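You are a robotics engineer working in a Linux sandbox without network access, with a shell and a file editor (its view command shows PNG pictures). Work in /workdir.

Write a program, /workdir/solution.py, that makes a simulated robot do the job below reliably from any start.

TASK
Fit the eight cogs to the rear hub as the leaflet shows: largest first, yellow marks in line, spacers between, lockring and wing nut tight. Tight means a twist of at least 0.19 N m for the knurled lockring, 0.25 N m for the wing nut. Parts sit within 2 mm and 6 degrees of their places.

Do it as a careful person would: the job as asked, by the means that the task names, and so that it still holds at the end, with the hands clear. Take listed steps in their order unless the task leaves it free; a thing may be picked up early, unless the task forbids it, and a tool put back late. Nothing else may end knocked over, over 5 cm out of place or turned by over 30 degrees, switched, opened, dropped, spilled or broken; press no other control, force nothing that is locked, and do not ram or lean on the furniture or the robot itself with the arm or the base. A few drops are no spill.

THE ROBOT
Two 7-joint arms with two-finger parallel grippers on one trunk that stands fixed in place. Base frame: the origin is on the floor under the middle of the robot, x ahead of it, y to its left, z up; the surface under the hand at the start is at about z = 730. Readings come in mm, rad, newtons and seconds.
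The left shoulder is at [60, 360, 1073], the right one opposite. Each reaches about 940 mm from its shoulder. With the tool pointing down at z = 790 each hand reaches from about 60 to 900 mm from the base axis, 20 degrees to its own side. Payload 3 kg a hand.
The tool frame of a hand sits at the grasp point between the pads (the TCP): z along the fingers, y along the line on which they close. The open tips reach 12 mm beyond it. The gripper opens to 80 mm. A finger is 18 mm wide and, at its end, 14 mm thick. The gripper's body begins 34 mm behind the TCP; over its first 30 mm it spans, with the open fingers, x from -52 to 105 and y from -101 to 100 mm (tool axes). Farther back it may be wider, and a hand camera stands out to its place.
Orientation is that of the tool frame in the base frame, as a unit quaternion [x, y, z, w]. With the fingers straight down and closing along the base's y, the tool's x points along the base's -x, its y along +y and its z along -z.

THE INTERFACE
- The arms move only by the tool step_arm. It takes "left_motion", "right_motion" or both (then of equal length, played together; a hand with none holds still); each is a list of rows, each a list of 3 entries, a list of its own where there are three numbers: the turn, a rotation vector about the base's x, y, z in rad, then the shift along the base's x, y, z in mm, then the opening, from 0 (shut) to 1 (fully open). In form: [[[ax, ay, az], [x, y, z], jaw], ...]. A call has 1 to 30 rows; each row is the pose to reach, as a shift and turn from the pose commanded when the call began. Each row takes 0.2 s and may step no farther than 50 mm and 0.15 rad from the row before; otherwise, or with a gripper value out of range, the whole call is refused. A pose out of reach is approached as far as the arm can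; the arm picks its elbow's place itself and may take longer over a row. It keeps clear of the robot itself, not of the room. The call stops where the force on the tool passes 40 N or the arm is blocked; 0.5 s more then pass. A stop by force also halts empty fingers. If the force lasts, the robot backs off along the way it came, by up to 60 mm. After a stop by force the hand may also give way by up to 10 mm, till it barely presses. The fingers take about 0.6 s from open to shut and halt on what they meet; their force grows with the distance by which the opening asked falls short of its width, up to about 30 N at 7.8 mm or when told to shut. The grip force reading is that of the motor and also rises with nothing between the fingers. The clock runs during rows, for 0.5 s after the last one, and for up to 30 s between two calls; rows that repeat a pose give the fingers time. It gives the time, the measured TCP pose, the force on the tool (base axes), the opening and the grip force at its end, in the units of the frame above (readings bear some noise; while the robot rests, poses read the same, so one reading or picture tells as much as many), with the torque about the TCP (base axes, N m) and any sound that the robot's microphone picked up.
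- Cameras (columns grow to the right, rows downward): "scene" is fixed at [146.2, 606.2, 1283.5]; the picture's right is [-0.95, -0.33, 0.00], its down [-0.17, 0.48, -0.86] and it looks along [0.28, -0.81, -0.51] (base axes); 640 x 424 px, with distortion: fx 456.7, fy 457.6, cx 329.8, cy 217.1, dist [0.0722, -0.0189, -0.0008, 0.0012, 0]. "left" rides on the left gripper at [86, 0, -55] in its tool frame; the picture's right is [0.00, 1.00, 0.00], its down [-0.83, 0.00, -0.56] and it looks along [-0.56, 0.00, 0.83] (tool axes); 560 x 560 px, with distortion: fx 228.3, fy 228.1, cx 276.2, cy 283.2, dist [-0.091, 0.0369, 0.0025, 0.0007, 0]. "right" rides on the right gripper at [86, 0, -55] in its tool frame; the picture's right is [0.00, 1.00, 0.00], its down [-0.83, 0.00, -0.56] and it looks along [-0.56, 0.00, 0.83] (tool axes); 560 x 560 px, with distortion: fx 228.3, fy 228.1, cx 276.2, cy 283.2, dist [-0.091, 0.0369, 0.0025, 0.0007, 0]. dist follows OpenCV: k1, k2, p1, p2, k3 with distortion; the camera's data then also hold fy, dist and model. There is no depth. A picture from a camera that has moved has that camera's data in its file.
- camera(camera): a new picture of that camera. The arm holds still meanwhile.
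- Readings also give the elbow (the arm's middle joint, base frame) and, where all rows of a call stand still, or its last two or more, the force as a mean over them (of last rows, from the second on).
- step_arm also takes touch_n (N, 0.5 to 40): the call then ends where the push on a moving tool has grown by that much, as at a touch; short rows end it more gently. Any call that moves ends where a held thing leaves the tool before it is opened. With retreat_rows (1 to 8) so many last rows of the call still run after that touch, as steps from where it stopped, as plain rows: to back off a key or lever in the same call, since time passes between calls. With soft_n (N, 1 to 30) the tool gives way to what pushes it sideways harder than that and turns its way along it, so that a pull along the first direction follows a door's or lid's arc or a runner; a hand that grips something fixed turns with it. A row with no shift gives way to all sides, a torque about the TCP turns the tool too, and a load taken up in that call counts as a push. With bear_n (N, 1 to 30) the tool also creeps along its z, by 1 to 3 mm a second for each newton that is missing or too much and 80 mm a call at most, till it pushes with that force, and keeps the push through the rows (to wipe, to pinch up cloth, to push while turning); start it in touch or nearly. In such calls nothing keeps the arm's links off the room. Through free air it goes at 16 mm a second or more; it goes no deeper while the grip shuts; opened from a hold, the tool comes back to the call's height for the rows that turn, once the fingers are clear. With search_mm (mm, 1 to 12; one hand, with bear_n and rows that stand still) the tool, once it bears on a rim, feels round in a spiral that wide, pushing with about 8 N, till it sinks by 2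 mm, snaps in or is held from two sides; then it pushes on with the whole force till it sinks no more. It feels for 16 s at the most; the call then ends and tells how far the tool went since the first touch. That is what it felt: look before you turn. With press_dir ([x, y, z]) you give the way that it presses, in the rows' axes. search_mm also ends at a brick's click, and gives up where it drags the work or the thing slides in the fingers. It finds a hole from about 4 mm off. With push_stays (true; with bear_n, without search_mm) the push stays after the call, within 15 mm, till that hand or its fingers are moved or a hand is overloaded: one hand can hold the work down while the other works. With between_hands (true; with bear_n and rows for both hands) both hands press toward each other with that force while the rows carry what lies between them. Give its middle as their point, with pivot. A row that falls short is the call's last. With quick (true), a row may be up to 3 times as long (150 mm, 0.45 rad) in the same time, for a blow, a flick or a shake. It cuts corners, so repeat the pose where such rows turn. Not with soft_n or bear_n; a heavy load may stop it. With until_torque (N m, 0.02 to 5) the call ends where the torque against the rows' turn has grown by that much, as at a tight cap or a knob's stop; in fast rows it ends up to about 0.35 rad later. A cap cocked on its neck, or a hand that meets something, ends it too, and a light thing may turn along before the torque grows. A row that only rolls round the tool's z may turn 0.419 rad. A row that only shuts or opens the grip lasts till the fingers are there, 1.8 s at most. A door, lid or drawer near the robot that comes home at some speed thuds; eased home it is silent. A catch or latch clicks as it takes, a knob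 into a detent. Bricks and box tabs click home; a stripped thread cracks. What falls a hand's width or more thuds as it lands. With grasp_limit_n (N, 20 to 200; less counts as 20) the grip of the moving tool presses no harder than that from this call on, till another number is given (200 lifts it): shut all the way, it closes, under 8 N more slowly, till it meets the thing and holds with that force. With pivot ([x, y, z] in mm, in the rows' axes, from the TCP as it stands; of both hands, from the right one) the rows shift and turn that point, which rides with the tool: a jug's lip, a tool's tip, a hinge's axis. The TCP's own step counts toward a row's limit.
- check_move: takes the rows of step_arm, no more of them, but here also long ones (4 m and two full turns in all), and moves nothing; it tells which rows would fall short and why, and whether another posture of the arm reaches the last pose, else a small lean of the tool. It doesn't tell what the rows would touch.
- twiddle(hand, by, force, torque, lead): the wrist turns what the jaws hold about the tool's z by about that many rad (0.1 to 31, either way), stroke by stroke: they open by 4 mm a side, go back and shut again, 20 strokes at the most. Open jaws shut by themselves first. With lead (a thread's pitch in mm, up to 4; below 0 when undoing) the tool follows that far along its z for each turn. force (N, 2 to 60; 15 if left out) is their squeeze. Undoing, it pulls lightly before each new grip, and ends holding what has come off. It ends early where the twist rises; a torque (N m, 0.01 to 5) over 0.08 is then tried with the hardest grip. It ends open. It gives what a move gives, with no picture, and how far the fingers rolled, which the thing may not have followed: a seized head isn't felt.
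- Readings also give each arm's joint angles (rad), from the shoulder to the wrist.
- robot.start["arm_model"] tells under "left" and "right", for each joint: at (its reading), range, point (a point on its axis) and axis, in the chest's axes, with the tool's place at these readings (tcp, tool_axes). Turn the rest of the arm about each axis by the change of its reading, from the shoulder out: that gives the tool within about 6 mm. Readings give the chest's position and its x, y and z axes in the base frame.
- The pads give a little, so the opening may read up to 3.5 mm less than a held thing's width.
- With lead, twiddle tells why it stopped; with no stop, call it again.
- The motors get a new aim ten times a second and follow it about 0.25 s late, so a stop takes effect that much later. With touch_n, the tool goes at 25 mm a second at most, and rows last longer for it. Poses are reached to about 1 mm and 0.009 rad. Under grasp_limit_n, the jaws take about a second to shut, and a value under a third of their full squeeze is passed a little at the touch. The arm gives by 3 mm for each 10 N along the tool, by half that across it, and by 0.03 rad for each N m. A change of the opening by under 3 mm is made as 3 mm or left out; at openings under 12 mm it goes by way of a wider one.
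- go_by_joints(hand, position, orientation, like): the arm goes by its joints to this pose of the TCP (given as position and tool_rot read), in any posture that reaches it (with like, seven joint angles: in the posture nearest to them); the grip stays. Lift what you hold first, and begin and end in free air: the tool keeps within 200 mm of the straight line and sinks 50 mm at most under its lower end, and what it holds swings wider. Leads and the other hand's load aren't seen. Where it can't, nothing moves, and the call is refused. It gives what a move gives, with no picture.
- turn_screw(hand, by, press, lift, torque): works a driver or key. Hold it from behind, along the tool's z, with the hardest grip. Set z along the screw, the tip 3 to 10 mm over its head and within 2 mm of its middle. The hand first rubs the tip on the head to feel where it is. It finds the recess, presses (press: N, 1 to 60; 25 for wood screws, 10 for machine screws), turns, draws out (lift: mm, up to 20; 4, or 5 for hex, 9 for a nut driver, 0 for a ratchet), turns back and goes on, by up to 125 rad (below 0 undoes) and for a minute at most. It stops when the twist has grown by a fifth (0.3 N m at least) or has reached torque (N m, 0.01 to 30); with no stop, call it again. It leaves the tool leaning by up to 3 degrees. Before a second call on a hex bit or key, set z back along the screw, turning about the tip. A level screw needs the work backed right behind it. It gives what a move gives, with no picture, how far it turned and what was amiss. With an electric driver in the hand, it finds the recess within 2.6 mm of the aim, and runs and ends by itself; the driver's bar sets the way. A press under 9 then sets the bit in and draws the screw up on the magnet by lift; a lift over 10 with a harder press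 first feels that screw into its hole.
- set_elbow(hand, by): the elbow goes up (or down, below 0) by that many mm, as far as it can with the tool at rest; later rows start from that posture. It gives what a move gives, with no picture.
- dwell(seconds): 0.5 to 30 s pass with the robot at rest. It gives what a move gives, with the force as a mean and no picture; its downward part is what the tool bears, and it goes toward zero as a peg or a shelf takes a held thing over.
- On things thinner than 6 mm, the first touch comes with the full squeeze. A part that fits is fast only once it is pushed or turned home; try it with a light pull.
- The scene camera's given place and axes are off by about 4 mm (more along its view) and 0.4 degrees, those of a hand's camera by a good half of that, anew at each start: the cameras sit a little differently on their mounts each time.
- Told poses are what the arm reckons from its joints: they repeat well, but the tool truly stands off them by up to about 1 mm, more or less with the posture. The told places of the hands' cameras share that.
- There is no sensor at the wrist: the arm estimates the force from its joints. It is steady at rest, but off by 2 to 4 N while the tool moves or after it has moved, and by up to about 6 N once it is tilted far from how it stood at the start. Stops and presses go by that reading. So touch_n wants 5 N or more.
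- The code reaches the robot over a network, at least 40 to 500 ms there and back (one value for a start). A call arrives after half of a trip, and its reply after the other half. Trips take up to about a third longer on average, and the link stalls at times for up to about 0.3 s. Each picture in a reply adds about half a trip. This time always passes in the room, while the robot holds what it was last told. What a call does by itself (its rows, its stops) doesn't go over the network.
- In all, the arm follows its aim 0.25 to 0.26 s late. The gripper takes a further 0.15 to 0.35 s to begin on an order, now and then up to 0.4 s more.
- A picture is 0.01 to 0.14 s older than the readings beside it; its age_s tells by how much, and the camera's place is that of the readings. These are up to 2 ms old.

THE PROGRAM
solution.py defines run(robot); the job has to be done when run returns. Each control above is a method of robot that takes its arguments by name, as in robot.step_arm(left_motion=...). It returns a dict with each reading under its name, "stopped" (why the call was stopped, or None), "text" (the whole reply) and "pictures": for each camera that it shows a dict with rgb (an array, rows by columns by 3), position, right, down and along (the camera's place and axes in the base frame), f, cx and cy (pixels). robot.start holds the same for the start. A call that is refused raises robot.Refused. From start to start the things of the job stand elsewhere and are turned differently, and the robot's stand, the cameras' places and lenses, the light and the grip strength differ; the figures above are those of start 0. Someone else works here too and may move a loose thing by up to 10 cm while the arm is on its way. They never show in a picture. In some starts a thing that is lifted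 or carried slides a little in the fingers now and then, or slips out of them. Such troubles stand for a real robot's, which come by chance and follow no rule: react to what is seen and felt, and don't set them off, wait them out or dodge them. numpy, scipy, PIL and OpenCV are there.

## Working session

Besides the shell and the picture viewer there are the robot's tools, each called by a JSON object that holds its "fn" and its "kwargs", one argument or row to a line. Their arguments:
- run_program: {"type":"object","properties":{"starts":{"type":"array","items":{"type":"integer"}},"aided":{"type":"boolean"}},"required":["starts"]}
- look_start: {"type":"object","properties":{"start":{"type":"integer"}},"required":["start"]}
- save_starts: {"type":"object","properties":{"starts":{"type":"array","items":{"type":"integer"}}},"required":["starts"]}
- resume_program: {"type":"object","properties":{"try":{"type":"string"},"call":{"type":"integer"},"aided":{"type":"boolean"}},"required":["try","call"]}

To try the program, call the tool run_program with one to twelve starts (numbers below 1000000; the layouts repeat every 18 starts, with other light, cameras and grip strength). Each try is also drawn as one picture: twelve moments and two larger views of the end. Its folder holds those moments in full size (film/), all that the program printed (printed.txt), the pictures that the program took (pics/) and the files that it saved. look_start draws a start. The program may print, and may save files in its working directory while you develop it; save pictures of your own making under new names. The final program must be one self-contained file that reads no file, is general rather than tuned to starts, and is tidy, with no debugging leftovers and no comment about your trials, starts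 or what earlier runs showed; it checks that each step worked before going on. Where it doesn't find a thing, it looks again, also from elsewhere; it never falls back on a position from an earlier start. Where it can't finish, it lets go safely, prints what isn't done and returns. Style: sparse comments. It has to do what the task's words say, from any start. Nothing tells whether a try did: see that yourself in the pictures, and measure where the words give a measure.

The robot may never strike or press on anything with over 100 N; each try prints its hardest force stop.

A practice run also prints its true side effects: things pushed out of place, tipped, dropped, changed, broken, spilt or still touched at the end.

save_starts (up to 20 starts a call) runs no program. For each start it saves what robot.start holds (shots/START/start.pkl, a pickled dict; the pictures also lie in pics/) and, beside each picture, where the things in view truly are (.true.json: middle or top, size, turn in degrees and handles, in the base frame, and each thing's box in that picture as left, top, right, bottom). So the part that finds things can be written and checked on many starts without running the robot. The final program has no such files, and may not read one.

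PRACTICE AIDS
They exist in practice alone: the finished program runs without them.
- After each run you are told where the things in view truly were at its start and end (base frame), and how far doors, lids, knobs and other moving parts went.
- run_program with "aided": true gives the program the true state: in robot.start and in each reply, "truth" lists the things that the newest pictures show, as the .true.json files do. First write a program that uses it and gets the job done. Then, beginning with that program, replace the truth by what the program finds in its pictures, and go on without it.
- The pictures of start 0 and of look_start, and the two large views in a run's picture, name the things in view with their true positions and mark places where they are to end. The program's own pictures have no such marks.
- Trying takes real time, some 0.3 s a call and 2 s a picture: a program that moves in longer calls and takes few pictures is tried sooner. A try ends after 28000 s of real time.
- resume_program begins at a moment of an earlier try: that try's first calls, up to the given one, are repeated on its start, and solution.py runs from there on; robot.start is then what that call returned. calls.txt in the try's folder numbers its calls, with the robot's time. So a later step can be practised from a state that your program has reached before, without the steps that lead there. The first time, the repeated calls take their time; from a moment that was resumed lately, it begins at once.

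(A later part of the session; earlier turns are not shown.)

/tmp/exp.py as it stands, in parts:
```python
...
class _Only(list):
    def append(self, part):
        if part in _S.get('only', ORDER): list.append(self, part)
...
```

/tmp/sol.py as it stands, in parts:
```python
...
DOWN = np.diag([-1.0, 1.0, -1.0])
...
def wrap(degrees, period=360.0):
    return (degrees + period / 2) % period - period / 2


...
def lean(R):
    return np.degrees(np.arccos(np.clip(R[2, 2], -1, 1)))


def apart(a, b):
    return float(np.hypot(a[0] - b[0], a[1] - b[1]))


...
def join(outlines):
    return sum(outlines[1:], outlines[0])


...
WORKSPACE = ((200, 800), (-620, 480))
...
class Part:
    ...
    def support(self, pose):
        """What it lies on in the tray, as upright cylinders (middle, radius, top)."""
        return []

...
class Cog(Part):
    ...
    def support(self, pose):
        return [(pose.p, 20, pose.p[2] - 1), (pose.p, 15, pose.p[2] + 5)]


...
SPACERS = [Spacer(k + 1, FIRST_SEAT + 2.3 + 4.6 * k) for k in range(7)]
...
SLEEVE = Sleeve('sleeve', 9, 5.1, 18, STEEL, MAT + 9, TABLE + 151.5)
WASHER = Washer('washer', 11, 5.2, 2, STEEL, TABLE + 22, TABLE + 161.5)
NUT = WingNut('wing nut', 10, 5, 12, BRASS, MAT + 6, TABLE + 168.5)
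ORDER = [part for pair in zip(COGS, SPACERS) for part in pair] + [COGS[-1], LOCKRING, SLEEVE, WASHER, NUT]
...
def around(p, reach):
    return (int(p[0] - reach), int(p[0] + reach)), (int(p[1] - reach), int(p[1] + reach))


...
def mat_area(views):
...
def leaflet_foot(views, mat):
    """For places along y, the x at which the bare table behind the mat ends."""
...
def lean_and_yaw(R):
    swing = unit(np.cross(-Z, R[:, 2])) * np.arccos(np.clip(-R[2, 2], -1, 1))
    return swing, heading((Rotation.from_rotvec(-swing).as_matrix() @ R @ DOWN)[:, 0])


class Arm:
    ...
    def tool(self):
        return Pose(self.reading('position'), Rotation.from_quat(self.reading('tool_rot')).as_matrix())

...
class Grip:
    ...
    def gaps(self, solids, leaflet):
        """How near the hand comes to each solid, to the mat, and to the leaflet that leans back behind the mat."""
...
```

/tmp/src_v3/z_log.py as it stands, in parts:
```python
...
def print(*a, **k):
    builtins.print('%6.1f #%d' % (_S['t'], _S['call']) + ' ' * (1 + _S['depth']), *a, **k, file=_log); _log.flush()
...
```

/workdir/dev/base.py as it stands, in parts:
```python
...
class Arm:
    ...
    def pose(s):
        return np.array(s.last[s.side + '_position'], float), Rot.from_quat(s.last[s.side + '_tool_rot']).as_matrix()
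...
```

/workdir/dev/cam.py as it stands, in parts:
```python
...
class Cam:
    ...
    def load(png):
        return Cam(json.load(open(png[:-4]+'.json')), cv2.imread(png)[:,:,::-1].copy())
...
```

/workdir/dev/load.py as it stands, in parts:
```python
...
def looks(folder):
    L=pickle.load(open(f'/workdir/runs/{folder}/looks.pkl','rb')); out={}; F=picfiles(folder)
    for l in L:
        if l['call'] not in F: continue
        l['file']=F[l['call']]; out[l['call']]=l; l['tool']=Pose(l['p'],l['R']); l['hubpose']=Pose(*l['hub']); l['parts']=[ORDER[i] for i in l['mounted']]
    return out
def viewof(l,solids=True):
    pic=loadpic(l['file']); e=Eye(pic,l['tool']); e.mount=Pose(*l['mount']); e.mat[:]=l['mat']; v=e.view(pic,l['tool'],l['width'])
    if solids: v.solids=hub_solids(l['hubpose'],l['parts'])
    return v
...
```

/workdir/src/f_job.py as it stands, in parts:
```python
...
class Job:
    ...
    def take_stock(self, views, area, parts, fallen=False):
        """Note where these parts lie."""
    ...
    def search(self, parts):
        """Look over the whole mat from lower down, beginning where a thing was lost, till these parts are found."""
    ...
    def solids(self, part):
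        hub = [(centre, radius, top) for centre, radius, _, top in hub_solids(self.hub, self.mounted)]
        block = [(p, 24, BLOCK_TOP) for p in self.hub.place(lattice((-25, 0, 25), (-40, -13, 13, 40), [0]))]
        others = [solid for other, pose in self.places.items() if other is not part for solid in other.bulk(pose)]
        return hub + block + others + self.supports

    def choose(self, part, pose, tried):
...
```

```bash
cd /workdir; cat > /tmp/b.py <<'E'
exec(open('/workdir/dev/load.py').read())
import re
class R: pass
f=sys.argv[1]; n=int(f.split('start')[1])
L=looks(f); calls=sorted(L)
closer=[viewof(L[c]) for c in calls if 'look_down' in L[c]['by'] and 'search' not in L[c]['by']][:4]
extra=[viewof(L[c]) for c in calls if 'search' in L[c]['by'] and 'survey' in L[c]['by']]
r=R(); r.start=pickle.load(open(f'/workdir/shots/{n%18}/start.pkl','rb'))
j=Job(r); j.hub=L[[c for c in calls if 'look_down' in L[c]['by']][0]]['hubpose']
j.mat=mat_area(closer); j.leaflet=leaflet_foot(closer,j.mat)
j.take_stock(closer,WORKSPACE,ORDER)
miss=[p.name for p in ORDER if p not in j.places]
sp=[j.places.pop(p) for p in SPACERS if p in j.places]
j.places.update(zip(SPACERS,sorted(sp,key=lambda pose:apart(pose.p,j.hub.p))))
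j.supports=[s for part,pose in j.places.items() if abs(pose.p[2]-part.stand)<1 for s in part.support(pose)]
log=open(f'runs/{f}/log.txt').read(); out=[]
for part in ORDER:
    if part not in j.places: continue
    g=j.choose(part,j.places[part],[])
    if g is None: out.append(part.name+' NONE'); continue
    gap=g.gaps(j.solids(part),j.leaflet).min()
    m=re.search(r'========= %s real.*?< approach Grip\((\w+) \S+ \S+ \S+ y(\S+) t(\S+)'%part.name,log,re.S)
    yaw=lean_and_yaw(g.tool.R)[1]; t=lean(g.tool.R@DOWN)
    same=m and m[1]==g.arm.side and abs(wrap(float(m[2])-yaw))<8 and abs(float(m[3])-t)<3
    if not same or gap<4 or g.wall or g.shallow: out.append('%s %s y%.0f t%.0f gap %.1f%s (was %s)'%(part.name,g.arm.side,yaw,t,gap,' shallow'*bool(g.shallow),'same' if same else m and m.groups()))
    del j.places[part]; j.mounted.append(part)
print(f,'layout',n%18,'missing',miss,'extra views',len(extra),'done' if 'All parts are fitted' in log else 'NOT DONE','\n   '+'\n   '.join(out))
E
for f in 035_start91 037_start102 037_start103 037_start104 037_start105 037_start106 037_start107; do python3 /tmp/b.py $f > /tmp/b_$f.txt 2>&1 & done; wait; cat /tmp/b_03*.txt
```

```text
035_start91 layout 1 missing [] extra views 0 done 
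   17-tooth cog left y110 t34 gap 15.5 (was ('left', '89.8', '34.0'))
037_start102 layout 12 missing [] extra views 0 done 
   
037_start103 layout 13 missing [] extra views 0 done 
   17-tooth cog left y110 t34 gap 15.5 (was ('left', '89.9', '34.0'))
037_start104 layout 14 missing [] extra views 0 done 
   
037_start105 layout 15 missing [] extra views 0 NOT DONE 
   17-tooth cog left y90 t34 gap 15.5 (was ('left', '110.0', '34.0'))
   lockring left y-0 t0 gap 34.4 (was None)
   sleeve right y-90 t20 gap 22.1 (was None)
   washer right y0 t0 gap 4.0 (was None)
   wing nut right y-90 t20 gap 41.5 (was None)
037_start106 layout 16 missing [] extra views 0 NOT DONE 
   
037_start107 layout 17 missing ['sleeve'] extra views 18 done 
   
```

```bash
cd /workdir; for f in 037_start105 037_start106 037_start107; do echo == $f; grep -E "#[0-9]+ +(! mount|Not fitted|.*: (it|the) )|Not fitted" runs/$f/log.txt | grep -v " \. " | cut -c1-130 | head -8; done; grep -n -E "take_stock|search" runs/037_start107/log.txt | cut -c1-170 | head -30; cat > /tmp/c.py <<'E'
exec(open('/tmp/b.py').read().split("log=open")[0])
log=open(f'runs/{f}/log.txt').read()
S=[c for c in calls if 'search' in L[c]['by']]
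for a,b in zip(S[::2],S[1::2]):
    if SLEEVE in j.places: break
    j.take_stock([viewof(L[a]),viewof(L[b])],around(((L[a]['p']+L[b]['p'])/2)[:2]-[40,0],150),[SLEEVE],fallen=True)
    print(a,b,L[a]['p'].round(),SLEEVE in j.places and (j.places[SLEEVE].p.round(),round(j.clarity[SLEEVE],2)))
if SLEEVE in j.places:
    j.places={SLEEVE:j.places[SLEEVE],**{p:j.places[p] for p in (WASHER,NUT)}}; j.mounted=ORDER[:16]
    g=j.choose(SLEEVE,j.places[SLEEVE],[]); print(g.arm.side,g.choice,g.gaps(j.solids(SLEEVE),j.leaflet).min())
E
python3 /tmp/c.py 037_start107
```

```text
== 037_start105
 858.3 #460  ! mount it was not found
 858.3 #460  lockring: it was not found
1007.5 #562  ! mount it was not found
1007.5 #562  lockring: it was not found
1166.8 #671  ! mount it was not found
1166.8 #671  lockring: it was not found
1311.1 #773  ! mount it was not found
1311.1 #773  lockring: it was not found
== 037_start106
 287.3 #147  ! mount it slipped out of the fingers
 287.3 #147  17-tooth cog: it slipped out of the fingers
 749.3 #395  ! mount it slipped out of the fingers
 749.3 #395  12-tooth cog: it slipped out of the fingers
1127.4 #560  ! mount it slipped out of the fingers
1127.4 #560  wing nut: it slipped out of the fingers
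1217.8 #629  ! mount it was not found
1217.8 #629  wing nut: it was not found
== 037_start107
23:  19.3 #14   > take_stock [v,v,v,v] [[200,800],[-620,480]] [21-tooth cog,spacer 1,19-tooth cog,spacer 2,17-tooth cog,spacer 3]
24:  19.3 #14   < take_stock None cpu 7.8 21g:0.84(496 51 762) sp1:0.72(525 -410 757) 19g:0.71(390 145 762) sp2:0.72(449 -289 757) 17g:0.79(611 51 762) sp3:0.69(600 -450 
25:  19.3 #14   > search [sleeve]
32:  33.5 #20    > take_stock [v,v] [[409,709],[-441,-141]] [sleeve]
33:  33.5 #20    < take_stock None cpu 1.1 
40:  40.5 #26    > take_stock [v,v] [[422,722],[-409,-109]] [sleeve]
41:  40.5 #26    < take_stock None cpu 0.9 
48:  47.9 #32    > take_stock [v,v] [[258,558],[-409,-109]] [sleeve]
49:  47.9 #32    < take_stock None cpu 1.9 
57:  58.2 #39    > take_stock [v,v] [[422,722],[-600,-300]] [sleeve]
58:  58.2 #39    < take_stock None cpu 0.8 
67:  69.2 #47    > take_stock [v,v] [[258,558],[-600,-300]] [sleeve]
68:  69.2 #47    < take_stock None cpu 2.5 
74:  77.0 #52    > take_stock [v,v] [[422,722],[-218,82]] [sleeve]
75:  77.0 #52    < take_stock None cpu 1.6 
82:  85.0 #58    > take_stock [v,v] [[258,558],[-218,82]] [sleeve]
83:  85.0 #58    < take_stock None cpu 1.4 
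92:  95.0 #66    > take_stock [v,v] [[422,722],[-27,273]] [sleeve]
93:  95.0 #66    < take_stock None cpu 1.5 
102: 105.4 #74    > take_stock [v,v] [[258,558],[-27,273]] [sleeve]
103: 105.4 #74    < take_stock None cpu 2.4 sle:0.84(348 88 748)
104: 105.4 #74   < search None cpu 14.5
166: 186.7 #107     . r step 3 528.2 -202.2 845.0 y-0.6 t87.2 w 1.8 g 37.1 F [0.6, -4.7, 1.6] Tz 0.23 q -0.3 0.6 0.2 2.2 1.4 1.5 -1.3 {'bear_n': 5, 'search_mm': 3, 'press
238: 253.2 #142    . r step 3 530.4 -166.5 851.2 y-90.3 t33.9 w 40.9 g 36.0 F [-1.1, -3.3, 0.0] Tz 0.32 q -0.1 0.3 0.4 2.4 1.0 0.5 1.0 {'bear_n': 5, 'search_mm': 3, 'pres
294: 309.5 #167    . l step 3 529.8 -163.0 850.7 y100.1 t34.1 w 78.2 g 36.1 F [0.2, -1.0, 1.1] Tz -0.25 q 0.6 0.7 0.3 1.9 0.8 0.2 1.7 {'bear_n': 5, 'search_mm': 3, 'press
347: 352.7 #191    . r step 3 530.0 -166.3 855.7 y-90.9 t33.8 w 40.9 g 35.7 F [1.9, -1.7, 1.5] Tz 0.27 q -0.0 0.3 0.3 2.4 1.1 0.6 0.9 {'bear_n': 5, 'search_mm': 3, 'press
401: 391.5 #214    . l step 3 530.0 -163.2 855.0 y80.4 t34.2 w 70.2 g 35.8 F [1.3, -0.4, 0.8] Tz -0.14 q 0.5 0.7 0.3 1.8 0.8 0.5 1.5 {'bear_n': 5, 'search_mm': 3, 'press_
453: 431.4 #237    . r step 3 530.2 -166.8 860.3 y-90.3 t34.2 w 40.9 g 35.9 F [0.4, -1.0, 0.5] Tz 0.11 q 0.0 0.3 0.3 2.4 1.1 0.6 0.9 {'bear_n': 5, 'search_mm': 3, 'press_
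507: 472.1 #260    . l step 3 529.9 -163.0 859.7 y99.9 t34.2 w 66.2 g 35.7 F [-0.3, 0.5, 1.8] Tz 0.04 q 0.6 0.6 0.3 1.9 0.9 0.2 1.7 {'bear_n': 5, 'search_mm': 3, 'press_d
559: 509.9 #283    . r step 3 530.7 -166.5 864.8 y-90.5 t34.1 w 40.9 g 35.9 F [1.9, -1.5, 0.6] Tz 0.28 q 0.1 0.3 0.2 2.4 1.1 0.6 0.9 {'bear_n': 5, 'search_mm': 3, 'press_
17 20 [ 600. -332.  869.] False
23 26 [ 612. -299.  870.] False
29 32 [ 449. -299.  870.] False
35 39 [ 612. -490.  870.] False
43 47 [ 448. -490.  869.] False
49 52 [577. -79. 929.] False
55 58 [ 447. -108.  930.] False
62 66 [612.  82. 869.] False
70 74 [448.  83. 870.] (array([348.,  88., 748.]), np.float64(0.85))
right (np.float64(300.0), (20, 10.0), 0, 0) 16.74747903285948
```

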